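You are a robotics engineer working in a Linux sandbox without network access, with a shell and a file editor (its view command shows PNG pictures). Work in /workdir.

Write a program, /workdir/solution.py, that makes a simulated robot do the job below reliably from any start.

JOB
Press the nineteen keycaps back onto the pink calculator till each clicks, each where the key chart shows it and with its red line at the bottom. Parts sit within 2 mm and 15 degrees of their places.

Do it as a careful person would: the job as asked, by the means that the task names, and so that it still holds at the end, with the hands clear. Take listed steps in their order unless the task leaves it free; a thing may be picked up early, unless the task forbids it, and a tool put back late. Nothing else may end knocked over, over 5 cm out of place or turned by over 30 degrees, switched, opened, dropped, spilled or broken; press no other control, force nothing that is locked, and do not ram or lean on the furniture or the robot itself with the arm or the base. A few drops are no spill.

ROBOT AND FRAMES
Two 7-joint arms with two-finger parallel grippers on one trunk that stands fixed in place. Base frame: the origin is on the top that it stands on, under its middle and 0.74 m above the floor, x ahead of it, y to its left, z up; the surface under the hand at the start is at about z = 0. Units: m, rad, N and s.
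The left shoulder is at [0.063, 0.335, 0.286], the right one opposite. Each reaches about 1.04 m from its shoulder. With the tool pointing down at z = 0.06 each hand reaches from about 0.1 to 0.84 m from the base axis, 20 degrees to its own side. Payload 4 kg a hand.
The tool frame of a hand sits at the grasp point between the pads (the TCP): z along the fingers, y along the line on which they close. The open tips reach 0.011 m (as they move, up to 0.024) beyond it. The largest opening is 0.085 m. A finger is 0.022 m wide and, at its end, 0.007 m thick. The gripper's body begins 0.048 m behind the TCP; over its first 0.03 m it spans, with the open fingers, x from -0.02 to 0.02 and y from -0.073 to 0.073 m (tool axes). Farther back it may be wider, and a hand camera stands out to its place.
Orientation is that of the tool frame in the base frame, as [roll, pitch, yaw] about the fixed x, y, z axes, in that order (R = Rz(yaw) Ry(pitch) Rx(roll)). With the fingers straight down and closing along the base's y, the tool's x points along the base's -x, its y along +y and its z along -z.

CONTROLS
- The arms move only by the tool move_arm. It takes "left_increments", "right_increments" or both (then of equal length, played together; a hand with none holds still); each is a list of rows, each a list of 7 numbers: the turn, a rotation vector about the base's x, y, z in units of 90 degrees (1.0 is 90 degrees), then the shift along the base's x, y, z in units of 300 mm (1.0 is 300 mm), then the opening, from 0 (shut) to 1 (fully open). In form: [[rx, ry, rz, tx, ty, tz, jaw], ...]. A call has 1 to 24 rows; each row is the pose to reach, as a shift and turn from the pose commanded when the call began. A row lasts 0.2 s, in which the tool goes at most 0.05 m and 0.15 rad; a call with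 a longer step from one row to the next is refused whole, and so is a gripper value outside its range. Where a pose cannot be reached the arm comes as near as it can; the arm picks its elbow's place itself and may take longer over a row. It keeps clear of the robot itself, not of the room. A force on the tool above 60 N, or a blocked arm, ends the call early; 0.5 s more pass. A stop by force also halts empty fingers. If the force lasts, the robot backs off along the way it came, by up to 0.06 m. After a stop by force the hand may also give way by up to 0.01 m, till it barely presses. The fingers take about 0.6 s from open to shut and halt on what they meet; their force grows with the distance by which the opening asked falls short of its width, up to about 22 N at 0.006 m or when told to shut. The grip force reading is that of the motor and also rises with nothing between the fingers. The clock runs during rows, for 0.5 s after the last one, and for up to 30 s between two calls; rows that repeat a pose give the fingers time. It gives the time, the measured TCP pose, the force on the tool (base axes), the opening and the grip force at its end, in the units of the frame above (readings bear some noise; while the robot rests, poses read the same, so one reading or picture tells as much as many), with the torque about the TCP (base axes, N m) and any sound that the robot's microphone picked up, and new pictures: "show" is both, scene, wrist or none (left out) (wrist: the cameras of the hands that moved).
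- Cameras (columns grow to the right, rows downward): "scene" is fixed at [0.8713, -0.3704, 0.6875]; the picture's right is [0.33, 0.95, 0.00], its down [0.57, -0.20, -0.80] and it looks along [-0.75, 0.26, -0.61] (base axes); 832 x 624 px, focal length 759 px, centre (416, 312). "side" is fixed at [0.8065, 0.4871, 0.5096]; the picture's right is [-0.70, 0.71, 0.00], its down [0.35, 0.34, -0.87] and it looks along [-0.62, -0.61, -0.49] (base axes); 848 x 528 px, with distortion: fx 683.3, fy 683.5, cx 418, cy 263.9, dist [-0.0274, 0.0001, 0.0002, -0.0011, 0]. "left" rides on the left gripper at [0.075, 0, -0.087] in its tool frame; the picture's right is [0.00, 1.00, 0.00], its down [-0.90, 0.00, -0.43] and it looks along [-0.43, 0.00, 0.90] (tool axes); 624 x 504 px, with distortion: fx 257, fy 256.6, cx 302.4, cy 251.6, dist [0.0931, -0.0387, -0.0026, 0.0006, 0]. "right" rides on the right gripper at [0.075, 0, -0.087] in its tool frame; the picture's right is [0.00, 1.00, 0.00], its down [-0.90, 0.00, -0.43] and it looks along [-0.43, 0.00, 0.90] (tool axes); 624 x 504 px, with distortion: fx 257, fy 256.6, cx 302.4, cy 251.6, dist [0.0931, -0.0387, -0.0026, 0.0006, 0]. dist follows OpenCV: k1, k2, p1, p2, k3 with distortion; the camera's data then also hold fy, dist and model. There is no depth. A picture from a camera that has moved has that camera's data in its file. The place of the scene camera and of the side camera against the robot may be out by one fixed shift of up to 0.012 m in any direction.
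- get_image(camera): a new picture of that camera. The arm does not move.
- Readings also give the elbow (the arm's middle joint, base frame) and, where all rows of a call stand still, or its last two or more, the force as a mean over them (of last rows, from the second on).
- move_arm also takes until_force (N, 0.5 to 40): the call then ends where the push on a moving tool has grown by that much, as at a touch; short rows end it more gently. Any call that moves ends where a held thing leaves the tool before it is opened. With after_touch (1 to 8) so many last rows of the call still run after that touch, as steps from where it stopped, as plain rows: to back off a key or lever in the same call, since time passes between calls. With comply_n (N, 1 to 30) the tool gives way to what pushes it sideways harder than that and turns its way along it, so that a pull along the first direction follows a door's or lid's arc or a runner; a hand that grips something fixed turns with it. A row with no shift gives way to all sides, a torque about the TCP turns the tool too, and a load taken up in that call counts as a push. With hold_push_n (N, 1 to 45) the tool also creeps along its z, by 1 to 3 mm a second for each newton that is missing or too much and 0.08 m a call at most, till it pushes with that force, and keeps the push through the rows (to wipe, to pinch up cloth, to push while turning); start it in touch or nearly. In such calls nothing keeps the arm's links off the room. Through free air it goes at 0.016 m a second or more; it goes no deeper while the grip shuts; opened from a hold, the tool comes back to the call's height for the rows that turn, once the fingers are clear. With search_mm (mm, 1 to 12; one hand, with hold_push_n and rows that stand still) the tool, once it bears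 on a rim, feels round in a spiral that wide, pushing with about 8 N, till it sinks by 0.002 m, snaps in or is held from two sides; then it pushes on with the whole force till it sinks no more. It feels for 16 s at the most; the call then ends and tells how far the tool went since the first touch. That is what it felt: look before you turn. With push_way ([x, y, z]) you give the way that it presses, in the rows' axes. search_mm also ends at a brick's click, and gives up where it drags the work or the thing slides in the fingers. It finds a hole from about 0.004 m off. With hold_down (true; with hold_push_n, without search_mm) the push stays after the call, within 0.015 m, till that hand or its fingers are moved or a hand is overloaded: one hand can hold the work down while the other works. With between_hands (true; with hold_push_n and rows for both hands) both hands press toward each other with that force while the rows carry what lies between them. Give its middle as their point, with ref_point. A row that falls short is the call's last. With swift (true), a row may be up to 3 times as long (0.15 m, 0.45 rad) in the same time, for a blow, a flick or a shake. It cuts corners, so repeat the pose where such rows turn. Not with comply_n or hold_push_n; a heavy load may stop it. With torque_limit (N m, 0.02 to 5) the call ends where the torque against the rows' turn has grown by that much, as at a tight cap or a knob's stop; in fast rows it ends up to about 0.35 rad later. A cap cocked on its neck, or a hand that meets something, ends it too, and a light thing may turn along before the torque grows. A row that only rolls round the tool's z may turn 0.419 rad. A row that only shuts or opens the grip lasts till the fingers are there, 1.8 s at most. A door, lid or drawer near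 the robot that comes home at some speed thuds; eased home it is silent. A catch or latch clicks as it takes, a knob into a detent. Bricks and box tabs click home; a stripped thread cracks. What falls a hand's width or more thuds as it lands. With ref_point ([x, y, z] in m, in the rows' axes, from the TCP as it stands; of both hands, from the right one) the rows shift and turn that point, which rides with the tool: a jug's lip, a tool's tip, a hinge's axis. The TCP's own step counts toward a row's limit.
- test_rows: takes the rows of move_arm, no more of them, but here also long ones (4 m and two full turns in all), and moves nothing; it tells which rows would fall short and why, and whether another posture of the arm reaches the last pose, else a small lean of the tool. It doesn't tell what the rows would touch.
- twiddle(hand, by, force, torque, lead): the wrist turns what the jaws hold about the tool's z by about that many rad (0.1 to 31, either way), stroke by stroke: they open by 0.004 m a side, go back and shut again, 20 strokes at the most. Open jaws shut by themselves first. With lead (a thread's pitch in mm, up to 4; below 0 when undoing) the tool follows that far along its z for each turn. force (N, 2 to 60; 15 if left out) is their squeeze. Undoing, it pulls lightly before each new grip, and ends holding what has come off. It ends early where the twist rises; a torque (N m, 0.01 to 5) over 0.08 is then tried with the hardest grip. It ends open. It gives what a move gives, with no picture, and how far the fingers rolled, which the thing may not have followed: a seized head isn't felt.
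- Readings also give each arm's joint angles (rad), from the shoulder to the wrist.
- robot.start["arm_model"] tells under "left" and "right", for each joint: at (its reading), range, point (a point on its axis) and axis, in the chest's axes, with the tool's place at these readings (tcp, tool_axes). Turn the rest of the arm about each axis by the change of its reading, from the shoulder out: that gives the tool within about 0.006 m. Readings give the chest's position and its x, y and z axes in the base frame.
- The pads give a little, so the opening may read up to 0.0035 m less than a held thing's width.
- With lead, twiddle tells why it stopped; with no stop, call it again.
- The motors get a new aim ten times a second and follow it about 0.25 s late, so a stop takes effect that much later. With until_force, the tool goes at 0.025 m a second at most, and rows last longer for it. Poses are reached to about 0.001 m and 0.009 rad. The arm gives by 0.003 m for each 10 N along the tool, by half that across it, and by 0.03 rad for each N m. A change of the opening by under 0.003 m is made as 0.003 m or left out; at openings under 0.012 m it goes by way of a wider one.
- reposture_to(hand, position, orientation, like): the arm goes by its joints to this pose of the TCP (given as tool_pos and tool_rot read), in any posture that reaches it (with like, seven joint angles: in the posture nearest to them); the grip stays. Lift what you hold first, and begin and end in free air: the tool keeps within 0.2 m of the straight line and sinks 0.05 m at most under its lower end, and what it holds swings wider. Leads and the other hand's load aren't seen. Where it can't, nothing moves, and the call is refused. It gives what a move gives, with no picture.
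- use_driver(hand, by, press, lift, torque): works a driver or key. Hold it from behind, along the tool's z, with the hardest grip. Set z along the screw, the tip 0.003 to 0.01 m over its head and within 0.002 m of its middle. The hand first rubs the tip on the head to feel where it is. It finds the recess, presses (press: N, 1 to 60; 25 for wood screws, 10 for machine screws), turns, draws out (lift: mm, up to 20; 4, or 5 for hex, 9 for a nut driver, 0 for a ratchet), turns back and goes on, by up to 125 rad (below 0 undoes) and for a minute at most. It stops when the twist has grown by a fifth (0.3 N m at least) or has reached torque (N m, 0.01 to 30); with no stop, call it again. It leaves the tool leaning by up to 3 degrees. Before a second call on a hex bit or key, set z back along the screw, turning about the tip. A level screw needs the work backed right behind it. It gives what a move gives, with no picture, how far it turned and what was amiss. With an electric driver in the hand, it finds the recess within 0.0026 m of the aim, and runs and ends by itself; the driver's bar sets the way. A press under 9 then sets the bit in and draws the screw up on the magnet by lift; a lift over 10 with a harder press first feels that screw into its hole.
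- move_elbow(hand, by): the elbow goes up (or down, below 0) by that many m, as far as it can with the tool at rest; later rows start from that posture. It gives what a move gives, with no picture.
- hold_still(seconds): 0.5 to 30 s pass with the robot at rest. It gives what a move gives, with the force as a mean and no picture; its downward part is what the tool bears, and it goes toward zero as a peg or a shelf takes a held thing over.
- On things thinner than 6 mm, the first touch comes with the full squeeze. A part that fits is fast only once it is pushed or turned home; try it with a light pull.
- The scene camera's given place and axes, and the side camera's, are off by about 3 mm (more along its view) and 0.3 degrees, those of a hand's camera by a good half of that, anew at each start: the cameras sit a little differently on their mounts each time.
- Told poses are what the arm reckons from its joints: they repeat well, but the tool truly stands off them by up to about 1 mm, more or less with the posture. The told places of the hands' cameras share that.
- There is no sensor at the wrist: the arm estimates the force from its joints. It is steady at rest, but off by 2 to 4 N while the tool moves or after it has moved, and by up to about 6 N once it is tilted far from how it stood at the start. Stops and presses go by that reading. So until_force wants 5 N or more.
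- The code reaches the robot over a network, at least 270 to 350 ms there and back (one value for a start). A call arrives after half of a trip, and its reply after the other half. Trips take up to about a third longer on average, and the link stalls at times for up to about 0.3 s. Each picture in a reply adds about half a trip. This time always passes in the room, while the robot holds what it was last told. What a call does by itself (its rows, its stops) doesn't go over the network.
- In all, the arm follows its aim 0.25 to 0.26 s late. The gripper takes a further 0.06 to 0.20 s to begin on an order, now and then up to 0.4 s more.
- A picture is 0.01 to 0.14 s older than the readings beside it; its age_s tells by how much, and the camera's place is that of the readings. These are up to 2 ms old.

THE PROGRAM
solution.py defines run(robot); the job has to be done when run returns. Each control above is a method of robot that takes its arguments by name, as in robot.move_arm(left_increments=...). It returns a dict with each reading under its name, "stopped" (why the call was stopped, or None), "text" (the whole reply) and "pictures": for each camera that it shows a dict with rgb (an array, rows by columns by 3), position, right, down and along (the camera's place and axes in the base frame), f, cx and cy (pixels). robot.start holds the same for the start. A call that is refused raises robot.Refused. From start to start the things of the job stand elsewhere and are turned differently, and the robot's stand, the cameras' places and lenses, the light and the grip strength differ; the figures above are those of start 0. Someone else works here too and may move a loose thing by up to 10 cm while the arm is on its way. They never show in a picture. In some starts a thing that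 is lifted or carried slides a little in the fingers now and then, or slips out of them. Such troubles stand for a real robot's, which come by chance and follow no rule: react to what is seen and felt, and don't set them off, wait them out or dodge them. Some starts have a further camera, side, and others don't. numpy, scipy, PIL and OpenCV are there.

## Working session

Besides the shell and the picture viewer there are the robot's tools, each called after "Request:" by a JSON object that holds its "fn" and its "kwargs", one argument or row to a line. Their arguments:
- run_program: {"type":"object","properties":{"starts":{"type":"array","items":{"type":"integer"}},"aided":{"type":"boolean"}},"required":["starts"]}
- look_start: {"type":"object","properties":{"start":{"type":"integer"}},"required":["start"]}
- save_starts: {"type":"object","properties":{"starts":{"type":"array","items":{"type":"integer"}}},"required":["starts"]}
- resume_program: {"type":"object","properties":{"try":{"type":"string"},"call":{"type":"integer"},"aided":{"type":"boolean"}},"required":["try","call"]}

Start 0 reads:
time: 0.0
left_tool_pos: [0.3761, -0.0136, 0.2592]
left_tool_rot: [-3.14, 0.0, -3.141]
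left_force: [0.0, 0.0, 0.0]
left_ft_torque: [0.0, 0.0, 0.0]
left_opening: 0.0852
left_grip_force: 0.0
left_joint angles: [0.55, 0.452, -0.419, 1.477, 0.187, 1.253, 2.154]
left_elbow: [0.2179, 0.2401, 0.6661]
right_tool_pos: [0.3954, -0.4742, 0.2988]
right_tool_rot: [3.141, 0.0, 3.142]
right_force: [0.0, 0.0, 0.0]
right_ft_torque: [0.0, 0.0, 0.0]
right_opening: 0.0852
right_grip_force: 0.1
right_joint angles: [0.333, 0.192, 0.897, 1.74, -0.155, 1.285, -2.543]
right_elbow: [0.143, -0.31, 0.6979]
chest position: [0.0, 0.0001, 0.2861]
chest axes: [[1.0, -0.0002, 0.0], [0.0002, 1.0, 0.0], [0.0, 0.0, 1.0]]
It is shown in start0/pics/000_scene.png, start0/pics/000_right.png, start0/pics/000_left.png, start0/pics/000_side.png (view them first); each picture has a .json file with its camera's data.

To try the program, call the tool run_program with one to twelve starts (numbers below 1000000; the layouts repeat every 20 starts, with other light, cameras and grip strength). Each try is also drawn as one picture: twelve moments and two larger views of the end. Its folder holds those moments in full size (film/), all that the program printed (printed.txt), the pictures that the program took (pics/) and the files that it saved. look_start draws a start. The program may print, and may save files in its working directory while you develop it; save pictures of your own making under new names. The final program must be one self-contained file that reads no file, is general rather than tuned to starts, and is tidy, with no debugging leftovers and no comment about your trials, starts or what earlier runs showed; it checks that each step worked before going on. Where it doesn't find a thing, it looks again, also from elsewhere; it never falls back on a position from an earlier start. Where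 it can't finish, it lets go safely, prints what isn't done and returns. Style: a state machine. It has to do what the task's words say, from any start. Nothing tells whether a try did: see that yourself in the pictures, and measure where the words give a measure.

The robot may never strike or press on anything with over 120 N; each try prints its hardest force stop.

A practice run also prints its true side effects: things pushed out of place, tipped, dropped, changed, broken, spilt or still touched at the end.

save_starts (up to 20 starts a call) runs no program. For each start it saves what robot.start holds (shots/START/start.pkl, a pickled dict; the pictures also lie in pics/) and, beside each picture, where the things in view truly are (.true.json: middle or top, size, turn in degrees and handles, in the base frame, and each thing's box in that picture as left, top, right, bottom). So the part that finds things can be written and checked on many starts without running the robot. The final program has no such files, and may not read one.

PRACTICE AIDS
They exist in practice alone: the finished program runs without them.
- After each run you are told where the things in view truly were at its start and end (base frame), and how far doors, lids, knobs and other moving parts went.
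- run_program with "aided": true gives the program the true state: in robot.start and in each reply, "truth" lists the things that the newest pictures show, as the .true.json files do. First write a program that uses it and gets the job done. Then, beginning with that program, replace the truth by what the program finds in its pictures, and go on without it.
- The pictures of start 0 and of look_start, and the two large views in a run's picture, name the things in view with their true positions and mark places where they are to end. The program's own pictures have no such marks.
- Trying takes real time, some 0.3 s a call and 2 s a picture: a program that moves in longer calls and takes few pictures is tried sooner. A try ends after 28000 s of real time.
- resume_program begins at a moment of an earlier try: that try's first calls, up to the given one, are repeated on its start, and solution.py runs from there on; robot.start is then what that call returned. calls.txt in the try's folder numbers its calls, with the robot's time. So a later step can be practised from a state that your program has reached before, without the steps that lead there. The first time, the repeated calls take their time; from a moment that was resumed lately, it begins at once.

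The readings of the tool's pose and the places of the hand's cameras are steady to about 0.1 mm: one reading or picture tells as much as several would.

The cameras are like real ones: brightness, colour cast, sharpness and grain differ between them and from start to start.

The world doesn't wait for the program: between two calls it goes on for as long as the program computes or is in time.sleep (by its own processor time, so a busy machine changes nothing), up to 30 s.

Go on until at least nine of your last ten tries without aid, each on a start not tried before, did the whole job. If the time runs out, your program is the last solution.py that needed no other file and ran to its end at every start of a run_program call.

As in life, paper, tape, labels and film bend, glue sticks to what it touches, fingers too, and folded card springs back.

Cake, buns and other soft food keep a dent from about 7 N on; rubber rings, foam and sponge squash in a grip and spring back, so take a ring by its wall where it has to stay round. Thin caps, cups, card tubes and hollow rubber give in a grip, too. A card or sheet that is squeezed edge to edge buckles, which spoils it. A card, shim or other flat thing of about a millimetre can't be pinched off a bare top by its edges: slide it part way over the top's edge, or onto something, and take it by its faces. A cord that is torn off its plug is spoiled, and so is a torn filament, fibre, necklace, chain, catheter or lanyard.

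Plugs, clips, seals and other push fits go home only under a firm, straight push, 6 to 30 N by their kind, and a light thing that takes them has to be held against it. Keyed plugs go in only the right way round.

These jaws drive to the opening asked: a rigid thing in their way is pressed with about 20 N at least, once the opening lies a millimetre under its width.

```bash
cd /workdir; ls -laR . | head -50; cat start0/pics/*.json; nproc; free -g; python3 -c "import cv2, numpy, scipy; print(cv2.__version__, numpy.__version__, scipy.__version__)"; pip list 2>/dev/null
```

```text
.:
total 16
drwxr-xr-x  4 agent agent 4096 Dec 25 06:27 .
drwxr-xr-x 22 root  root  4096 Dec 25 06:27 ..
drwxr-xr-x  2 agent agent 4096 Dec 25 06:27 pics
drwxr-xr-x  3 agent agent 4096 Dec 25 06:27 start0

./pics:
total 8
drwxr-xr-x 2 agent agent 4096 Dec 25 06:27 .
drwxr-xr-x 4 agent agent 4096 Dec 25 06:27 ..

./start0:
total 12
drwxr-xr-x 3 agent agent 4096 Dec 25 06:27 .
drwxr-xr-x 4 agent agent 4096 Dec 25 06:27 ..
drwxr-xr-x 2 agent agent 4096 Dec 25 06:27 pics

./start0/pics:
total 2168
drwxr-xr-x 2 agent agent   4096 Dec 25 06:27 .
drwxr-xr-x 3 agent agent   4096 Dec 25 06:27 ..
-rw-r--r-- 1 agent agent    272 Jan  1  1970 000_left.json
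-rw-r--r-- 1 agent agent 441681 Jan  1  1970 000_left.png
-rw-r--r-- 1 agent agent    270 Jan  1  1970 000_right.json
-rw-r--r-- 1 agent agent 430231 Jan  1  1970 000_right.png
-rw-r--r-- 1 agent agent    198 Jan  1  1970 000_scene.json
-rw-r--r-- 1 agent agent 712189 Jan  1  1970 000_scene.png
-rw-r--r-- 1 agent agent    277 Jan  1  1970 000_side.json
-rw-r--r-- 1 agent agent 604005 Jan  1  1970 000_side.png
{"position": [0.301, -0.0135, 0.3466], "right": [0.0004, 1.0, -0.0013], "down": [0.9033, 0.0003, 0.429], "along": [0.429, -0.0013, -0.9033], "f": 257.0, "cx": 302.4, "cy": 251.6, "fy": 256.6, "dist": [0.0931, -0.0387, -0.0026, 0.0006, 0], "model": "radial", "age_s": 0.03}{"position": [0.3202, -0.4743, 0.3862], "right": [-0.0001, 1.0, 0.0002], "down": [0.903, 0.0, 0.4298], "along": [0.4298, 0.0002, -0.903], "f": 257.0, "cx": 302.4, "cy": 251.6, "fy": 256.6, "dist": [0.0931, -0.0387, -0.0026, 0.0006, 0], "model": "radial", "age_s": 0.033}{"position": [0.8713, -0.3704, 0.6875], "right": [0.3266, 0.9451, 0.0], "down": [0.5731, -0.1981, -0.7952], "along": [-0.7516, 0.2598, -0.6063], "f": 759.0, "cx": 416.0, "cy": 312.0, "age_s": 0.104}{"position": [0.8065, 0.4871, 0.5096], "right": [-0.7023, 0.7119, 0.0], "down": [0.3458, 0.3411, -0.8741], "along": [-0.6223, -0.6139, -0.4857], "f": 683.3, "cx": 418.0, "cy": 263.9, "fy": 683.5, "dist": [-0.0274, 0.0001, 0.0002, -0.0011, 0], "model": "radial", "age_s": 0.088}2
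               total        used        free      shared  buff/cache   available
Mem:               3           0           3           0           0           3
Swap:              0           0           0
4.12.0 2.3.5 1.16.1
```

View /workdir/start0/pics/000_scene.png

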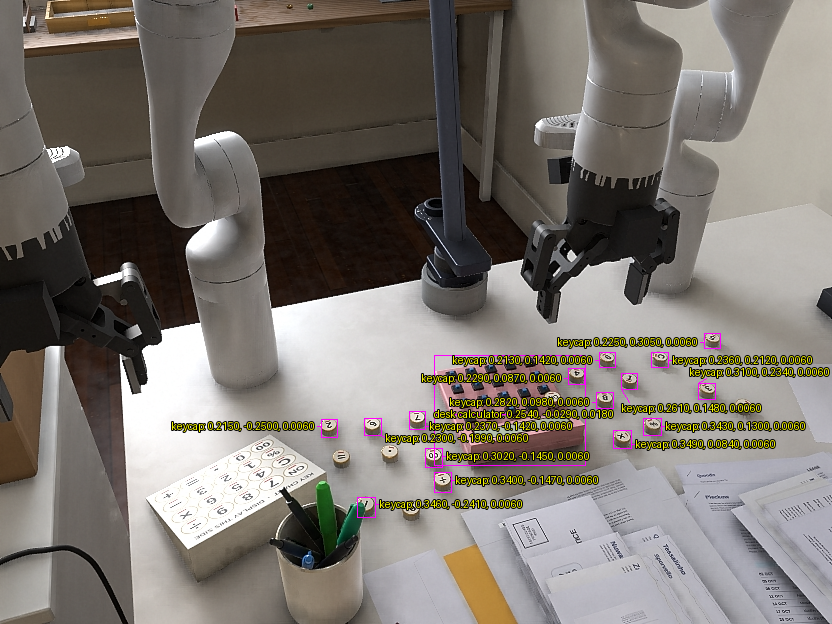

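View /workdir/start0/pics/000_left.png

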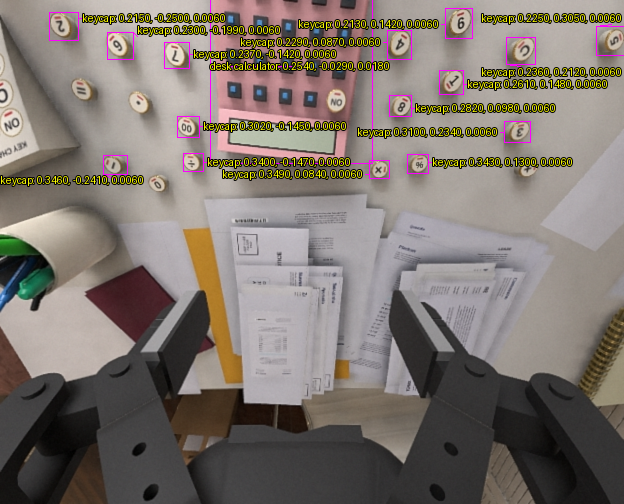

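View /workdir/start0/pics/000_right.png

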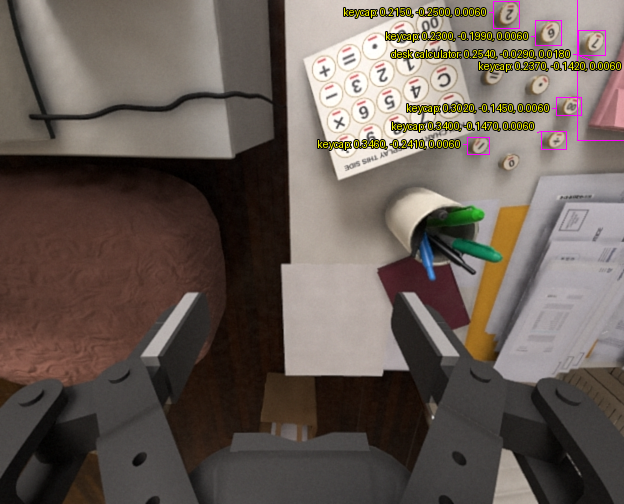

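View /workdir/start0/pics/000_side.png

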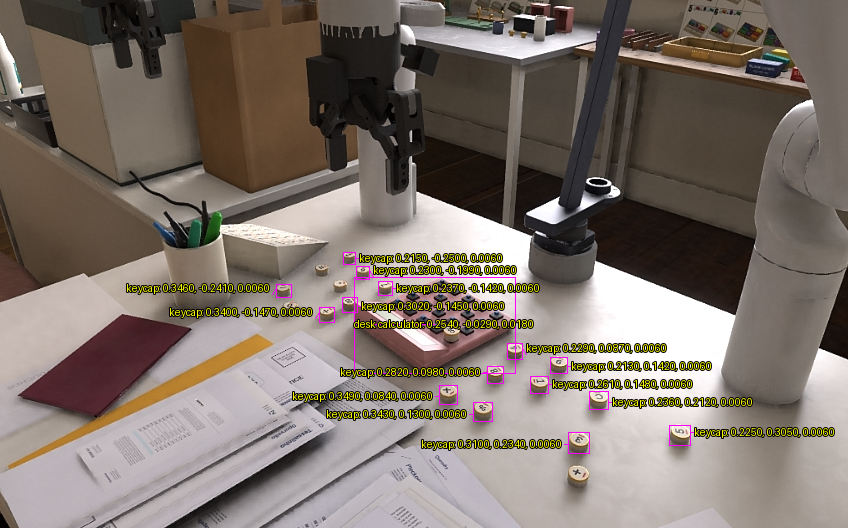

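Request:
{"fn": "save_starts", "kwargs": {
  "starts": [0,1,2,3,4,5,6,7,8,9,10,11,12,13,14,15,16,17,18,19]
}}

```text
shots/0: start.pkl, pics/000_scene.true.json, pics/000_right.true.json, pics/000_left.true.json, pics/000_side.true.json
shots/1: start.pkl, pics/000_scene.true.json, pics/000_right.true.json, pics/000_left.true.json, pics/000_side.true.json
shots/2: start.pkl, pics/000_scene.true.json, pics/000_right.true.json, pics/000_left.true.json, pics/000_side.true.json
shots/3: start.pkl, pics/000_scene.true.json, pics/000_right.true.json, pics/000_left.true.json, pics/000_side.true.json
shots/4: start.pkl, pics/000_scene.true.json, pics/000_right.true.json, pics/000_left.true.json, pics/000_side.true.json
shots/5: start.pkl, pics/000_scene.true.json, pics/000_right.true.json, pics/000_left.true.json, pics/000_side.true.json
shots/6: start.pkl, pics/000_scene.true.json, pics/000_right.true.json, pics/000_left.true.json, pics/000_side.true.json
shots/7: start.pkl, pics/000_scene.true.json, pics/000_right.true.json, pics/000_left.true.json, pics/000_side.true.json
shots/8: start.pkl, pics/000_scene.true.json, pics/000_right.true.json, pics/000_left.true.json, pics/000_side.true.json
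shots/9: start.pkl, pics/000_scene.true.json, pics/000_right.true.json, pics/000_left.true.json, pics/000_side.true.json
shots/10: start.pkl, pics/000_scene.true.json, pics/000_right.true.json, pics/000_left.true.json, pics/000_side.true.json
shots/11: start.pkl, pics/000_scene.true.json, pics/000_right.true.json, pics/000_left.true.json, pics/000_side.true.json
shots/12: start.pkl, pics/000_scene.true.json, pics/000_right.true.json, pics/000_left.true.json, pics/000_side.true.json
shots/13: start.pkl, pics/000_scene.true.json, pics/000_right.true.json, pics/000_left.true.json, pics/000_side.true.json
shots/14: start.pkl, pics/000_scene.true.json, pics/000_right.true.json, pics/000_left.true.json, pics/000_side.true.json
shots/15: start.pkl, pics/000_scene.true.json, pics/000_right.true.json, pics/000_left.true.json, pics/000_side.true.json
shots/16: start.pkl, pics/000_scene.true.json, pics/000_right.true.json, pics/000_left.true.json, pics/000_side.true.json
shots/17: start.pkl, pics/000_scene.true.json, pics/000_right.true.json, pics/000_left.true.json, pics/000_side.true.json
shots/18: start.pkl, pics/000_scene.true.json, pics/000_right.true.json, pics/000_left.true.json, pics/000_side.true.json
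shots/19: start.pkl, pics/000_scene.true.json, pics/000_right.true.json, pics/000_left.true.json, pics/000_side.true.json
```

View /workdir/work/m0.png

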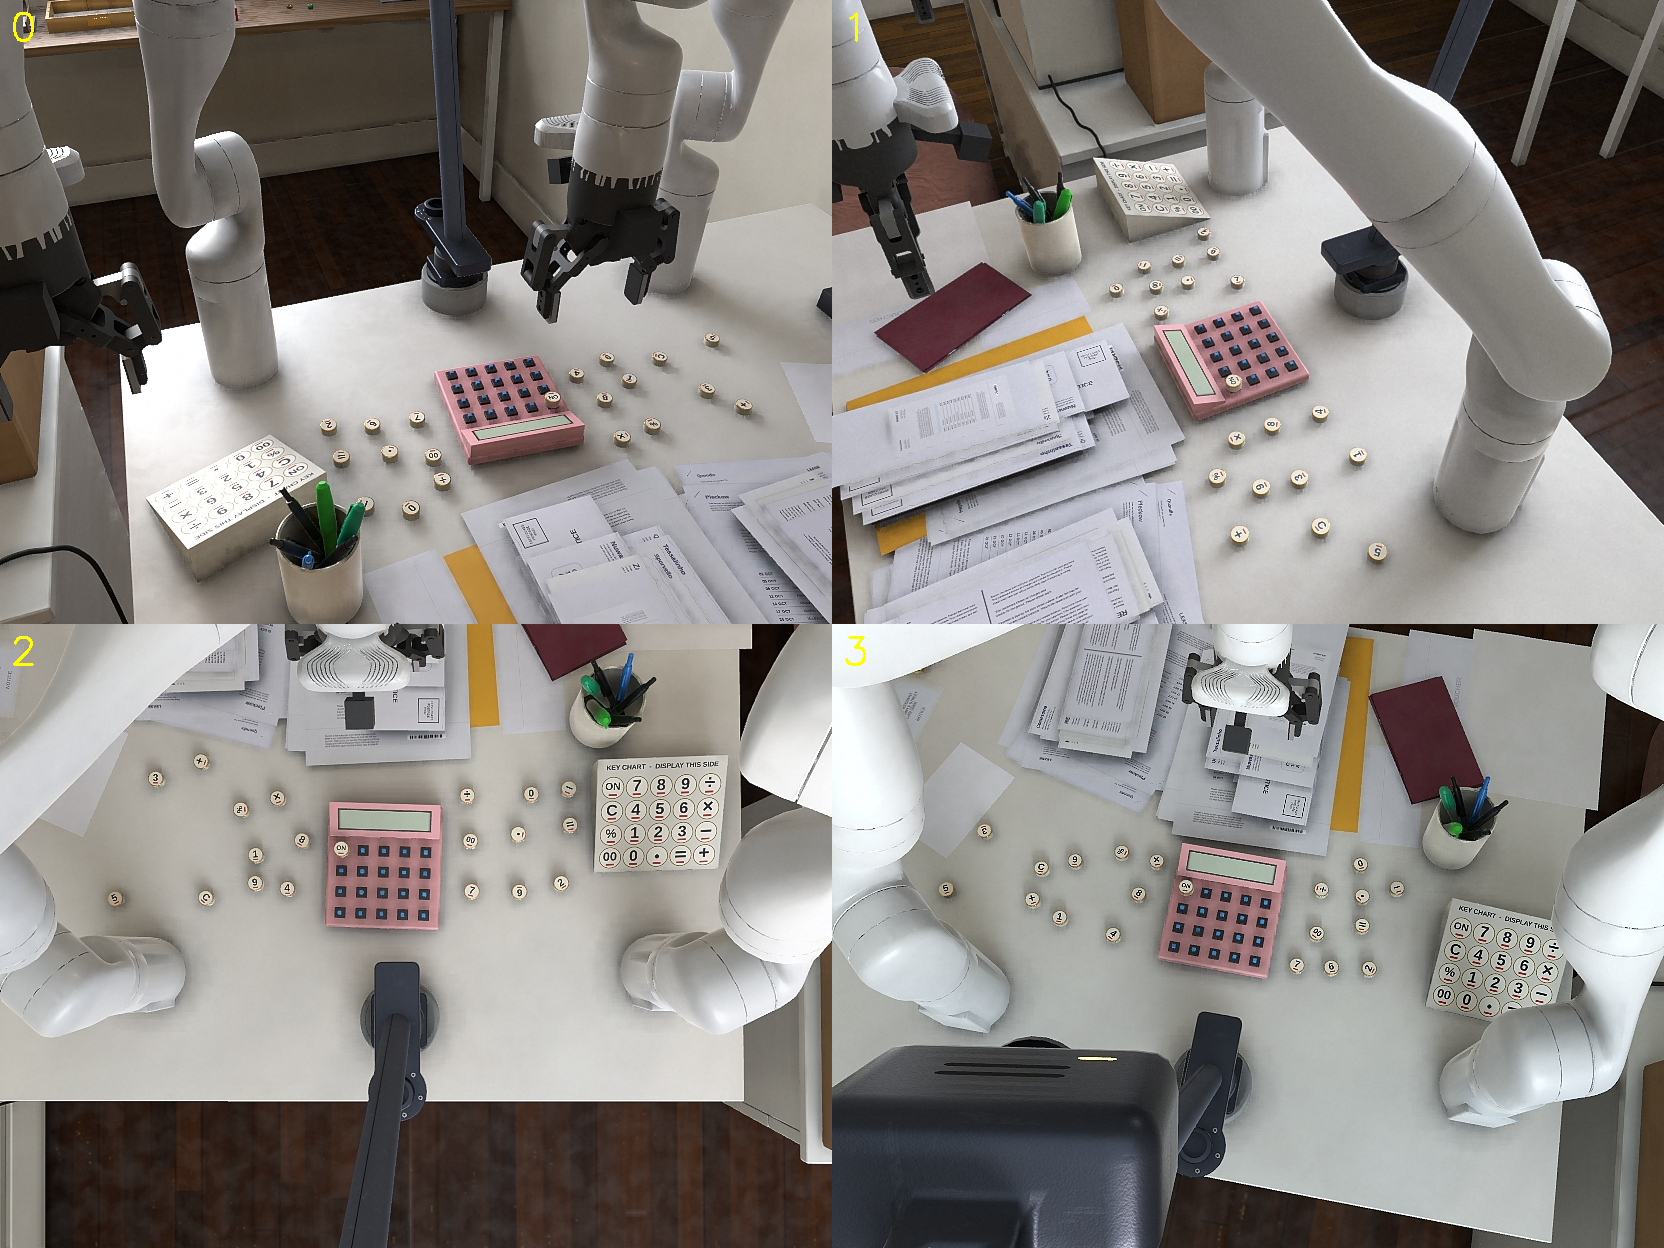

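View /workdir/work/m1.png

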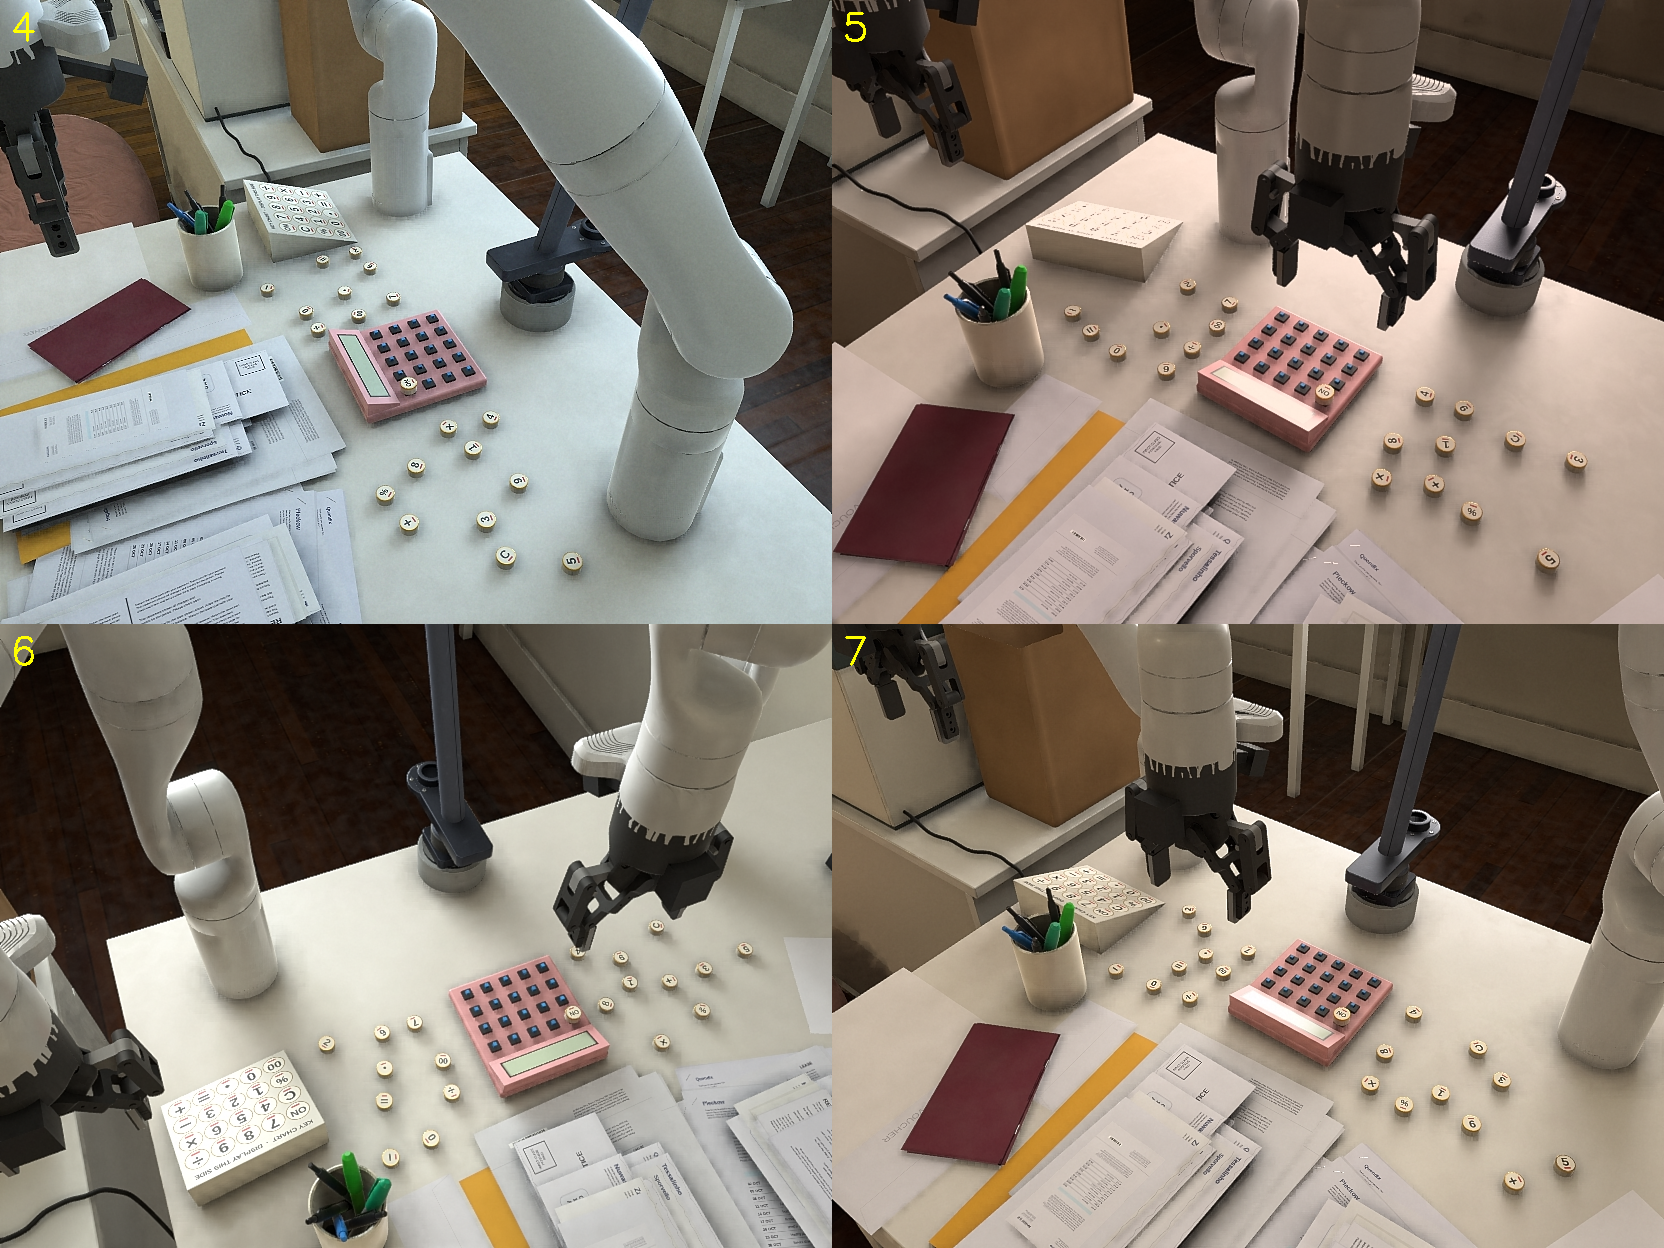

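```bash
cd /workdir; cat > work/mont2.py <<'E'
import pickle, numpy as np, cv2, json
def proj(p,P):
    R=np.array([p['right'],p['down'],p['along']]);c=(P-np.array(p['position']))@R.T
    x=c[...,0]/c[...,2];y=c[...,1]/c[...,2]
    if 'dist' in p:
        k1,k2,p1,p2,k3=p['dist'];r=x*x+y*y;k=1+k1*r+k2*r*r+k3*r**3
        x,y=x*k+2*p1*x*y+p2*(r+2*x*x),y*k+p1*(r+2*y*y)+2*p2*x*y
    return x*p['f']+p['cx'],y*p.get('fy',p['f'])+p['cy']
ims=[]
xs=np.arange(0.52,0.04,-0.002);ys=np.arange(0.5,-0.58,-0.002)
X,Y=np.meshgrid(xs,ys,indexing='ij');P=np.stack([X,Y,X*0+0.011],-1)
for s in range(20):
    d=pickle.load(open(f'shots/{s}/start.pkl','rb'))
    p=d['pictures']['scene'];u,v=proj(p,P)
    im=cv2.remap(p['rgb'][:,:,::-1].copy(),u.astype('f4'),v.astype('f4'),1)
    cv2.putText(im,str(s),(10,40),0,1.0,(0,255,255),2)
    ims.append(im)
ims.append(ims[0]*0)
cv2.imwrite('work/o.png',np.vstack([np.hstack(ims[3*k:3*k+3]) for k in range(7)]))
E
python3 work/mont2.py
```

```text
(no output)
```

View /workdir/work/o.png

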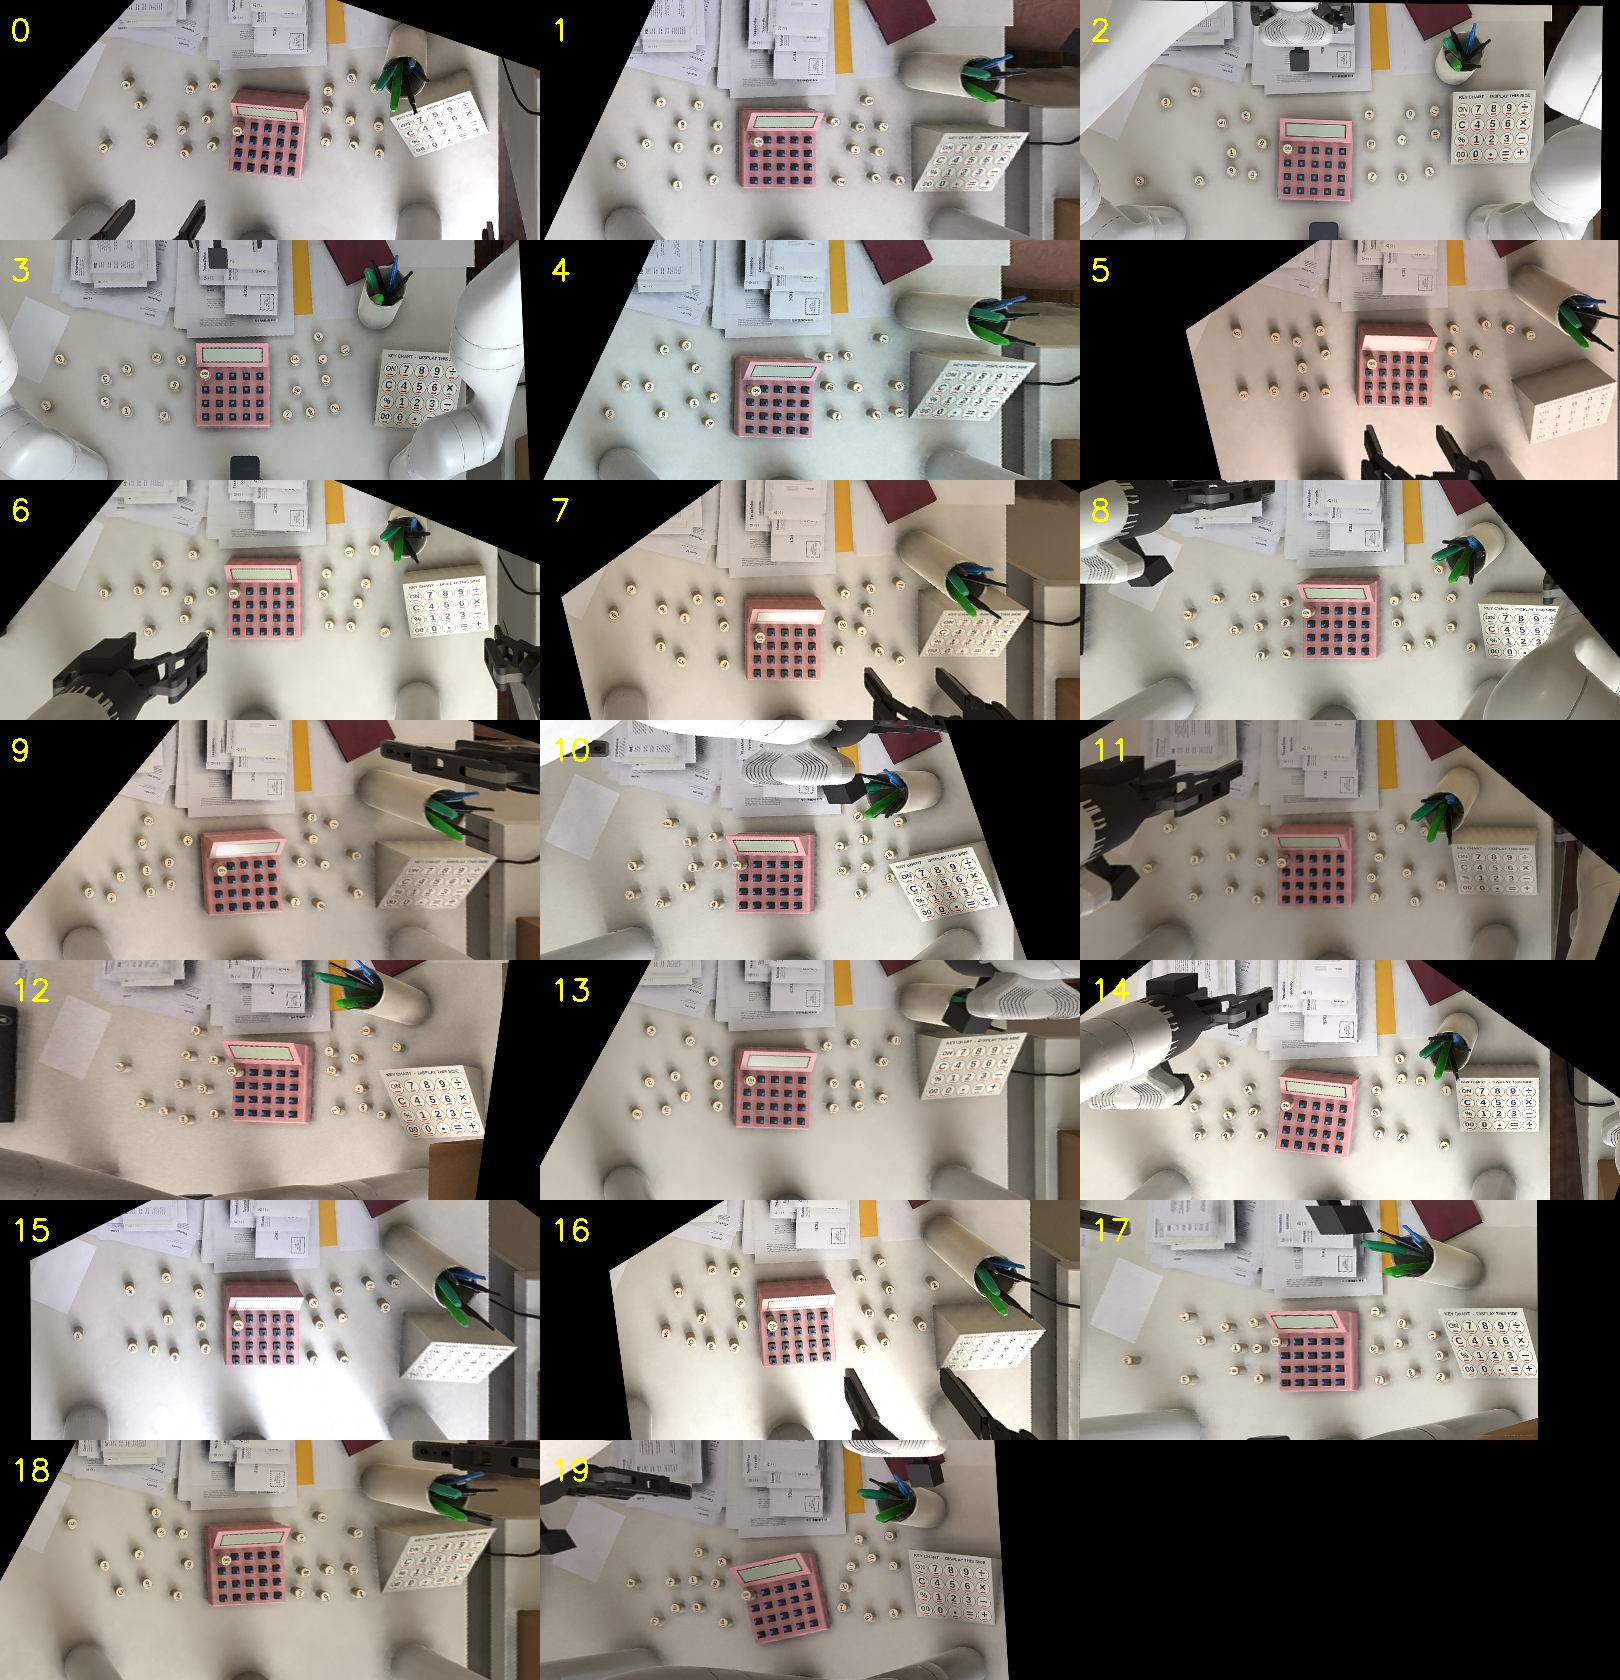

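```bash
cd /workdir; cat > work/base.py <<'E'
import numpy as np, cv2, pickle, json
from scipy.spatial.transform import Rotation as Rot

def down(yaw=0.0, lean=0.0):
    """tool pointing down; yaw about base z; lean about tool y"""
    return Rot.from_euler('z', yaw).as_matrix() @ np.diag([-1., 1, -1]) @ Rot.from_euler('y', lean).as_matrix()

class Arm:
    def __init__(s, robot, name, sh):
        s.r, s.n, s.sh = robot, name, sh
        s.p, s.R = s.pose()
        s.jaw = min(1, s.get('opening') / 0.085)
    def get(s, k): return s.sh['last'][s.n + '_' + k]
    def pose(s):
        return np.array(s.get('tool_pos')), Rot.from_euler('xyz', s.get('tool_rot')).as_matrix()
    def call(s, rows, **kw):
        r = s.r.move_arm(**{s.n + '_increments': rows}, **kw)
        s.sh['last'] = r
        s.sh['log'].append(r)
        return r
    def go(s, p=None, R=None, jaw=None, step=0.04, hold=0, **kw):
        p = s.p if p is None else np.array(p, float); R = s.R if R is None else R
        if jaw is not None: s.jaw = jaw
        while True:
            d = p - s.p; w = Rot.from_matrix(R @ s.R.T).as_rotvec()
            n = max(1, int(np.ceil(max(np.linalg.norm(d) / step, np.linalg.norm(w) / 0.14))))
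            m = min(n, 24 - hold)
            rows = [list(w * (i + 1) / n / (np.pi / 2)) + list(d * (i + 1) / n / 0.3) + [s.jaw] for i in range(m)]
            k = dict(kw)
            if m == n: rows += [rows[-1]] * hold
            else: k.pop('show', None)
            r = s.call([[float(x) for x in q] for q in rows], **k)
            if r['stopped']:
                s.p, s.R = s.pose(); print('STOPPED', r['stopped']); return r
            s.p = s.p + d * m / n; s.R = Rot.from_rotvec(w * m / n).as_matrix() @ s.R
            if m == n: return r
def brief(a):
    p, R = a.pose()
    return f"{a.n} t={a.sh['last']['time']} p={p} err={np.round((p-a.p)*1e3,1)} F={a.get('force')} T={a.get('ft_torque')} op={a.get('opening')} gf={a.get('grip_force')} q={a.get('joint angles')}"
E
cat work/base.py > solution.py; cat >> solution.py <<'E'
def run(robot):
    sh = {'last': robot.start, 'log': []}
    L = Arm(robot, 'left', sh); Rr = Arm(robot, 'right', sh)
    print(json.dumps(robot.start['truth'])[:3000])
    c = np.array([0.235, -0.027, 0])
    for (dx, dy, z, yaw, lean) in [(0.03,0,0.15,0,0),(0.03,0,0.07,0,0),(0.0,0.0,0.06,0,0),(0.05,0,0.07,0,0.44),(0,0,0.07,0.8,0),(0,0,0.07,1.57,0),(0,0,0.07,0,0),(0,0,0.07,-0.8,0),(0,0,0.07,-1.57,0),(0.05,0.17,0.07,0,0),(0.0,0.15,0.04,0,0)]:
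        r = L.go(c + [dx, dy, z], down(yaw, lean), show='wrist', hold=2)
        print(brief(L))
    print(r['text'])
    print(r.keys())
    L.go([0.3,0.2,0.2])
    Rr.go([0.30,-0.36,0.22], down(0), show='wrist', hold=2); print(brief(Rr))
    Rr.go([0.26,-0.36,0.14], down(0), show='wrist', hold=2); print(brief(Rr))
    Rr.go([0.26,-0.2,0.14], down(0), show='wrist', hold=2); print(brief(Rr))
    pickle.dump(sh['log'], open('log.pkl', 'wb'))
E
```

```text
(no output)
```

Request:
{"fn": "run_program", "kwargs": {
  "starts": [0],
  "aided": true
}}

```text
start 0: the program ran to its end; ended at 38 s after 15 calls; force stops 0; side effects: none; picture: runs/002_start0/film.png
truly, at the start (base frame, m): desk calculator middle [0.254, -0.029, 0.018], turned -95.0 degrees; keycap middle [0.237, -0.142, 0.006], turned -101.0 degrees; keycap middle [0.282, 0.098, 0.006], turned -113.0 degrees; keycap middle [0.213, 0.142, 0.006], turned -74.0 degrees; keycap middle [0.34, -0.147, 0.006], turned -93.0 degrees; keycap middle [0.236, 0.212, 0.006], turned -41.0 degrees; keycap middle [0.229, 0.087, 0.006], turned -115.0 degrees; keycap middle [0.225, 0.305, 0.006], turned -147.0 degrees; keycap middle [0.23, -0.199, 0.006], turned -55.0 degrees; keycap middle [0.349, 0.084, 0.006], turned -178.0 degrees; keycap middle [0.343, 0.13, 0.006], turned -84.0 degrees; keycap middle [0.261, 0.148, 0.006], turned 44.0 degrees; keycap middle [0.215, -0.25, 0.006], turned -87.0 degrees; keycap middle [0.31, 0.234, 0.006], turned -81.0 degrees; keycap middle [0.346, -0.241, 0.006], turned -33.0 degrees; keycap middle [0.302, -0.145, 0.006], turned -103.0 degrees
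truly, at the end (base frame, m): desk calculator middle [0.254, -0.029, 0.018], turned -95.0 degrees; keycap middle [0.237, -0.142, 0.006], turned -101.0 degrees; keycap middle [0.282, 0.098, 0.006], turned -113.0 degrees; keycap middle [0.213, 0.142, 0.006], turned -74.0 degrees; keycap middle [0.34, -0.147, 0.006], turned -93.0 degrees; keycap middle [0.236, 0.212, 0.006], turned -41.0 degrees; keycap middle [0.229, 0.087, 0.006], turned -115.0 degrees; keycap middle [0.225, 0.305, 0.006], turned -147.0 degrees; keycap middle [0.23, -0.199, 0.006], turned -55.0 degrees; keycap middle [0.349, 0.084, 0.006], turned -178.0 degrees; keycap middle [0.343, 0.13, 0.006], turned -84.0 degrees; keycap middle [0.261, 0.148, 0.006], turned 44.0 degrees; keycap middle [0.215, -0.25, 0.006], turned -87.0 degrees; keycap middle [0.31, 0.234, 0.006], turned -81.0 degrees; keycap middle [0.346, -0.241, 0.006], turned -33.0 degrees; keycap middle [0.302, -0.145, 0.006], turned -103.0 degrees
3]
left t=19.0 p=[ 0.2352 -0.0271  0.0699] err=[ 0.2 -0.1 -0.1] F=[-2.0, -1.6, -1.4] T=[0.26, -0.21, 0.08] op=0.0852 gf=0.1 q=[0.717, 0.648, -0.564, 1.977, 0.539, 0.672, 2.32]
left t=21.6 p=[ 0.2351 -0.0268  0.0695] err=[ 0.1  0.2 -0.5] F=[-0.6, -1.0, -1.2] T=[0.2, -0.09, 0.13] op=0.0852 gf=0.1 q=[0.565, 0.737, -0.812, 1.974, 0.768, 0.773, 2.88]
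left t=25.3 p=[0.2846 0.1435 0.0699] err=[-0.4  0.5 -0.1] F=[0.0, 0.4, 0.2] T=[0.09, -0.03, 0.03] op=0.0852 gf=0.1 q=[0.346, 0.466, -0.44, 2.318, 0.466, 0.435, 1.969]
left t=27.1 p=[0.2351 0.1233 0.0402] err=[0.1 0.3 0.2] F=[0.3, -1.3, 0.0] T=[0.27, 0.18, -0.04] op=0.0852 gf=0.2 q=[0.661, 0.515, -0.262, 2.414, 0.52, 0.257, 1.745]
time: 27.1
left_tool_pos: [0.2351, 0.1233, 0.0402]
left_tool_rot: [-3.138, 0.0, 3.14]
left_force: [0.3, -1.3, 0.0]
left_mean force: [-0.48, -0.92, -0.71]
left_ft_torque: [0.27, 0.18, -0.04]
left_opening: 0.0852
left_grip_force: 0.2
left_joint angles: [0.661, 0.515, -0.262, 2.414, 0.52, 0.257, 1.745]
left_elbow: [0.226, 0.2081, 0.6528]
right_tool_pos: [0.3954, -0.4742, 0.2988]
right_tool_rot: [3.141, 0.0, 3.142]
right_force: [-0.2, -0.1, 0.1]
right_mean force: [-0.29, -0.07, 0.14]
right_ft_torque: [0.04, -0.04, -0.02]
right_opening: 0.0852
right_grip_force: 0.1
right_joint angles: [0.332, 0.19, 0.897, 1.74, -0.155, 1.285, -2.543]
right_elbow: [0.143, -0.31, 0.6979]
left joints allow a turn about the tool's z of: [2.094, -6.283]
chest position: [0.0, 0.0001, 0.2861]
chest axes: [[1.0, 0.0, 0.0], [0.0, 1.0, 0.0], [0.0, 0.0, 1.0]]
dict_keys(['stopped', 'text', 'time', 'left_tool_pos', 'left_tool_rot', 'left_force', 'left_mean force', 'left_ft_torque', 'left_opening', 'left_grip_force', 'left_joint angles', 'left_elbow', 'right_tool_pos', 'right_tool_rot', 'right_force', 'right_mean force', 'right_ft_torque', 'right_opening', 'right_grip_force', 'right_joint angles', 'right_elbow', "left joints allow a turn about the tool's z of", 'chest position', 'chest axes', 'truth', 'pictures'])
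right t=31.6 p=[ 0.2996 -0.3602  0.2195] err=[-0.4 -0.2 -0.5] F=[-1.1, -1.6, 0.0] T=[-0.03, -0.16, 0.19] op=0.0852 gf=0.1 q=[0.417, -0.066, 0.524, 2.227, 0.04, 0.972, -3.06]
right t=33.5 p=[ 0.2599 -0.3604  0.1399] err=[-0.1 -0.4 -0.1] F=[0.7, 1.2, 1.2] T=[-0.35, -0.06, 0.09] op=0.0852 gf=0.0 q=[0.367, 0.04, 0.55, 2.492, -0.037, 0.616, -2.93]
right t=37.6 p=[ 0.2599 -0.1993  0.1399] err=[-0.1  0.7 -0.1] F=[0.6, -0.1, 0.1] T=[-0.21, 0.14, -0.05] op=0.0852 gf=0.0 q=[1.754, 0.387, 1.522, 2.414, -0.559, 0.791, -2.965]
```

```bash
cd /workdir; ls -R runs/002_start0 | head -60; cat runs/002_start0/printed.txt | cut -c1-1200; cat runs/002_start0/calls.txt | cut -c1-200
```

```text
runs/002_start0:
calls.txt
film
film.png
log.pkl
pics
printed.txt
solution.py

runs/002_start0/film:
00_0s.png
01_5s.png
02_5s.png
03_13s.png
04_19s.png
05_19s.png
06_25s.png
07_25s.png
08_32s.png
09_38s.png
10_38s.png
11_38s.png

runs/002_start0/pics:
000_left.json
000_left.png
000_right.json
000_right.png
000_scene.json
000_scene.png
000_side.json
000_side.png
001_left.json
001_left.png
002_left.json
002_left.png
003_left.json
003_left.png
005_left.json
005_left.png
006_left.json
006_left.png
007_left.json
007_left.png
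009_left.json
009_left.png
010_left.json
010_left.png
012_left.json
012_left.png
013_left.json
013_left.png
015_left.json
015_left.png
017_right.json
017_right.png
019_right.json
019_right.png
020_right.json
020_right.png
[{"name": "desk calculator", "centre": [0.254, -0.029, 0.018], "size": [0.148, 0.16, 0.036], "yaw": -95.0, "tilt": 0, "foot_top_z": [0.0, 0.036]}, {"name": "keycap", "centre": [0.237, -0.142, 0.006], "size": [0.02, 0.02, 0.011], "yaw": -101.0, "tilt": 0, "foot_top_z": [0.0, 0.011]}, {"name": "keycap", "centre": [0.282, 0.098, 0.006], "size": [0.02, 0.02, 0.011], "yaw": -113.0, "tilt": 0, "foot_top_z": [0.0, 0.011]}, {"name": "keycap", "centre": [0.213, 0.142, 0.006], "size": [0.02, 0.02, 0.011], "yaw": -74.0, "tilt": 0, "foot_top_z": [0.0, 0.011]}, {"name": "keycap", "centre": [0.34, -0.147, 0.006], "size": [0.02, 0.02, 0.011], "yaw": -93.0, "tilt": 0, "foot_top_z": [0.0, 0.011]}, {"name": "keycap", "centre": [0.236, 0.212, 0.006], "size": [0.02, 0.02, 0.011], "yaw": -41.0, "tilt": 0, "foot_top_z": [0.0, 0.011]}, {"name": "keycap", "centre": [0.229, 0.087, 0.006], "size": [0.02, 0.02, 0.011], "yaw": -115.0, "tilt": 0, "foot_top_z": [0.0, 0.011]}, {"name": "keycap", "centre": [0.225, 0.305, 0.006], "size": [0.02, 0.02, 0.011], "yaw": -147.0, "tilt": 0, "foot_top_z": [0.0, 0.011]}, {"name": "keycap", "centre": [0.23, -0.199, 0.006], "size": [0.02, 0.02, 0.011], "yaw": -55.0, "tilt": 
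left t=1.9 p=[ 0.265  -0.0268  0.1501] err=[0.  0.2 0.1] F=[1.5, -2.1, -1.1] T=[0.56, 0.21, 0.09] op=0.0852 gf=0.0 q=[0.737, 0.473, -0.429, 1.852, 0.25, 0.867, 1.854]
left t=3.7 p=[ 0.2647 -0.0266  0.07  ] err=[-0.3  0.4  0. ] F=[0.0, -1.4, -0.5] T=[0.26, 0.12, 0.1] op=0.0852 gf=0.1 q=[0.791, 0.62, -0.365, 1.941, 0.351, 0.644, 1.765]
left t=5.2 p=[ 0.2354 -0.0272  0.0597] err=[ 0.4 -0.2 -0.3] F=[-0.4, -2.0, -0.8] T=[0.41, -0.05, -0.08] op=0.0852 gf=0.2 q=[0.876, 0.616, -0.328, 1.993, 0.344, 0.583, 1.703]
left t=7.4 p=[ 0.2855 -0.0269  0.0701] err=[0.5 0.1 0.1] F=[-1.8, -0.9, 1.5] T=[0.25, -0.27, -0.1] op=0.0852 gf=0.1 q=[0.435, 0.878, -0.588, 1.616, 0.115, 1.033, 2.168]
left t=10.1 p=[ 0.2353 -0.0272  0.0705] err=[ 0.3 -0.2  0.5] F=[-1.7, -0.6, -1.7] T=[0.13, -0.17, -0.05] op=0.0852 gf=0.0 q=[1.028, 0.567, -0.115, 1.99, 0.108, 0.59, 1.124]
left t=12.7 p=[ 0.235  -0.0272  0.0699] err=[ 0.  -0.2 -0.1] F=[-1.4, -2.8, -0.4] T=[0.34, -0.11, -0.1] op=0.0852 gf=0.0 q=[1.173, 0.56, 0.086, 2.0, -0.084, 0.583, 0.539]
left t=16.4 p=[ 0.2345 -0.0268  0.0697] err=[-0.5  0.2 -0.3] F=[-0.2, -1.6, -0.9] T=[0.22, -0.06, 0.09] op=0.0852 gf=0.0 q=[0.86, 0.599, -0.356, 1.984, 0.351, 0.618, 1.693]
left t=19.0 p=[ 0.2352 -0.0271  0.0699] err=[ 0.2 -0.1 -0.1] F=[-2.0, -1.6, -1.4] T=[0.26, -0.21, 0.08] op=0.0852 gf=0.1 q=[0.717, 0.648, -0.564, 1.977, 0.539, 0.672, 2.32]
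left t=21.6 p=[ 0.2351 -0.0268  0.0695] err=[ 0.1  0.2 -0.5] F=[-0.6, -1.0, -1.2] T=[0.2, -0.09, 0.13] op=0.0852 gf=0.1 q=[0.565, 0.737, -0.812, 1.974, 0.768, 0.773, 2.88]
left t=25.3 p=[0.2846 0.1435 0.0699] err=[-0.4  0.5 -0.1] F=[0.0, 0.4, 0.2] T=[0.09, -0.03, 0.03] op=0.0852 gf=0.1 q=[0.346, 0.466, -0.44, 2.318, 0.466, 0.435, 1.969]
left t=27.1 p=[0.2351 0.1233 0.0402] err=[0.1 0.3 0.2] F=[0.3, -1.3, 0.0] T=[0.27, 0.18, -0.04] op=0.0852 gf=0.2 q=[0.661, 0.515, -0.262, 2.414, 0.52, 0.257, 1.745]
time: 27.1
left_tool_pos: [0.2351, 0.1233, 0.0402]
left_tool_rot: [-3.138, 0.0, 3.14]
left_force: [0.3, -1.3, 0.0]
left_mean force: [-0.48, -0.92, -0.71]
left_ft_torque: [0.27, 0.18, -0.04]
left_opening: 0.0852
left_grip_force: 0.2
left_joint angles: [0.661, 0.515, -0.262, 2.414, 0.52, 0.257, 1.745]
left_elbow: [0.226, 0.2081, 0.6528]
right_tool_pos: [0.3954, -0.4742, 0.2988]
right_tool_rot: [3.141, 0.0, 3.142]
right_force: [-0.2, -0.1, 0.1]
right_mean force: [-0.29, -0.07, 0.14]
right_ft_torque: [0.04, -0.04, -0.02]
right_opening: 0.0852
right_grip_force: 0.1
right_joint angles: [0.332, 0.19, 0.897, 1.74, -0.155, 1.285, -2.543]
right_elbow: [0.143, -0.31, 0.6979]
left joints allow a turn about the tool's z of: [2.094, -6.283]
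chest position: [0.0, 0.0001, 0.2861]
chest axes: [[1.0, 0.0, 0.0], [0.0, 1.0, 0.0], [0.0, 0.0, 1.0]]
dict_keys(['stopped', 'text', 'time', 'left_tool_pos', 'left_tool_rot', 'left_force', 'left_mean force', 'left_ft_torque', 'left_opening', 'left_grip_force', 'left_joint angles', 'left_elbow', 'right_tool_pos', 'right_tool_rot', 'right_force', 'right_mean force', 'right_ft_torque', 'right_opening', 'right_grip_force', 'right_joint angles', 'right_elbow', "left joints allow a turn about the tool's z of", 'chest position', 'chest axes', 'truth', 'pictures'])
right t=31.6 p=[ 0.2996 -0.3602  0.2195] err=[-0.4 -0.2 -0.5] F=[-1.1, -1.6, 0.0] T=[-0.03, -0.16, 0.19] op=0.0852 gf=0.1 q=[0.417, -0.066, 0.524, 2.227, 0.04, 0.972, -3.06]
right t=33.5 p=[ 0.2599 -0.3604  0.1399] err=[-0.1 -0.4 -0.1] F=[0.7, 1.2, 1.2] T=[-0.35, -0.06, 0.09] op=0.0852 gf=0.0 q=[0.367, 0.04, 0.55, 2.492, -0.037, 0.616, -2.93]
right t=37.6 p=[ 0.2599 -0.1993  0.1399] err=[-0.1  0.7 -0.1] F=[0.6, -0.1, 0.1] T=[-0.21, 0.14, -0.05] op=0.0852 gf=0.0 q=[1.754, 0.387, 1.522, 2.414, -0.559, 0.791, -2.965]
1 1.9 s move_arm
2 3.7 s move_arm
3 5.2 s move_arm
4 7.4 s move_arm
5 10.1 s move_arm
6 12.7 s move_arm
7 16.4 s move_arm
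8 19.0 s move_arm
9 21.6 s move_arm
10 25.3 s move_arm
11 27.1 s move_arm
12 29.0 s move_arm
13 31.6 s move_arm
14 33.5 s move_arm
15 37.6 s move_arm
```

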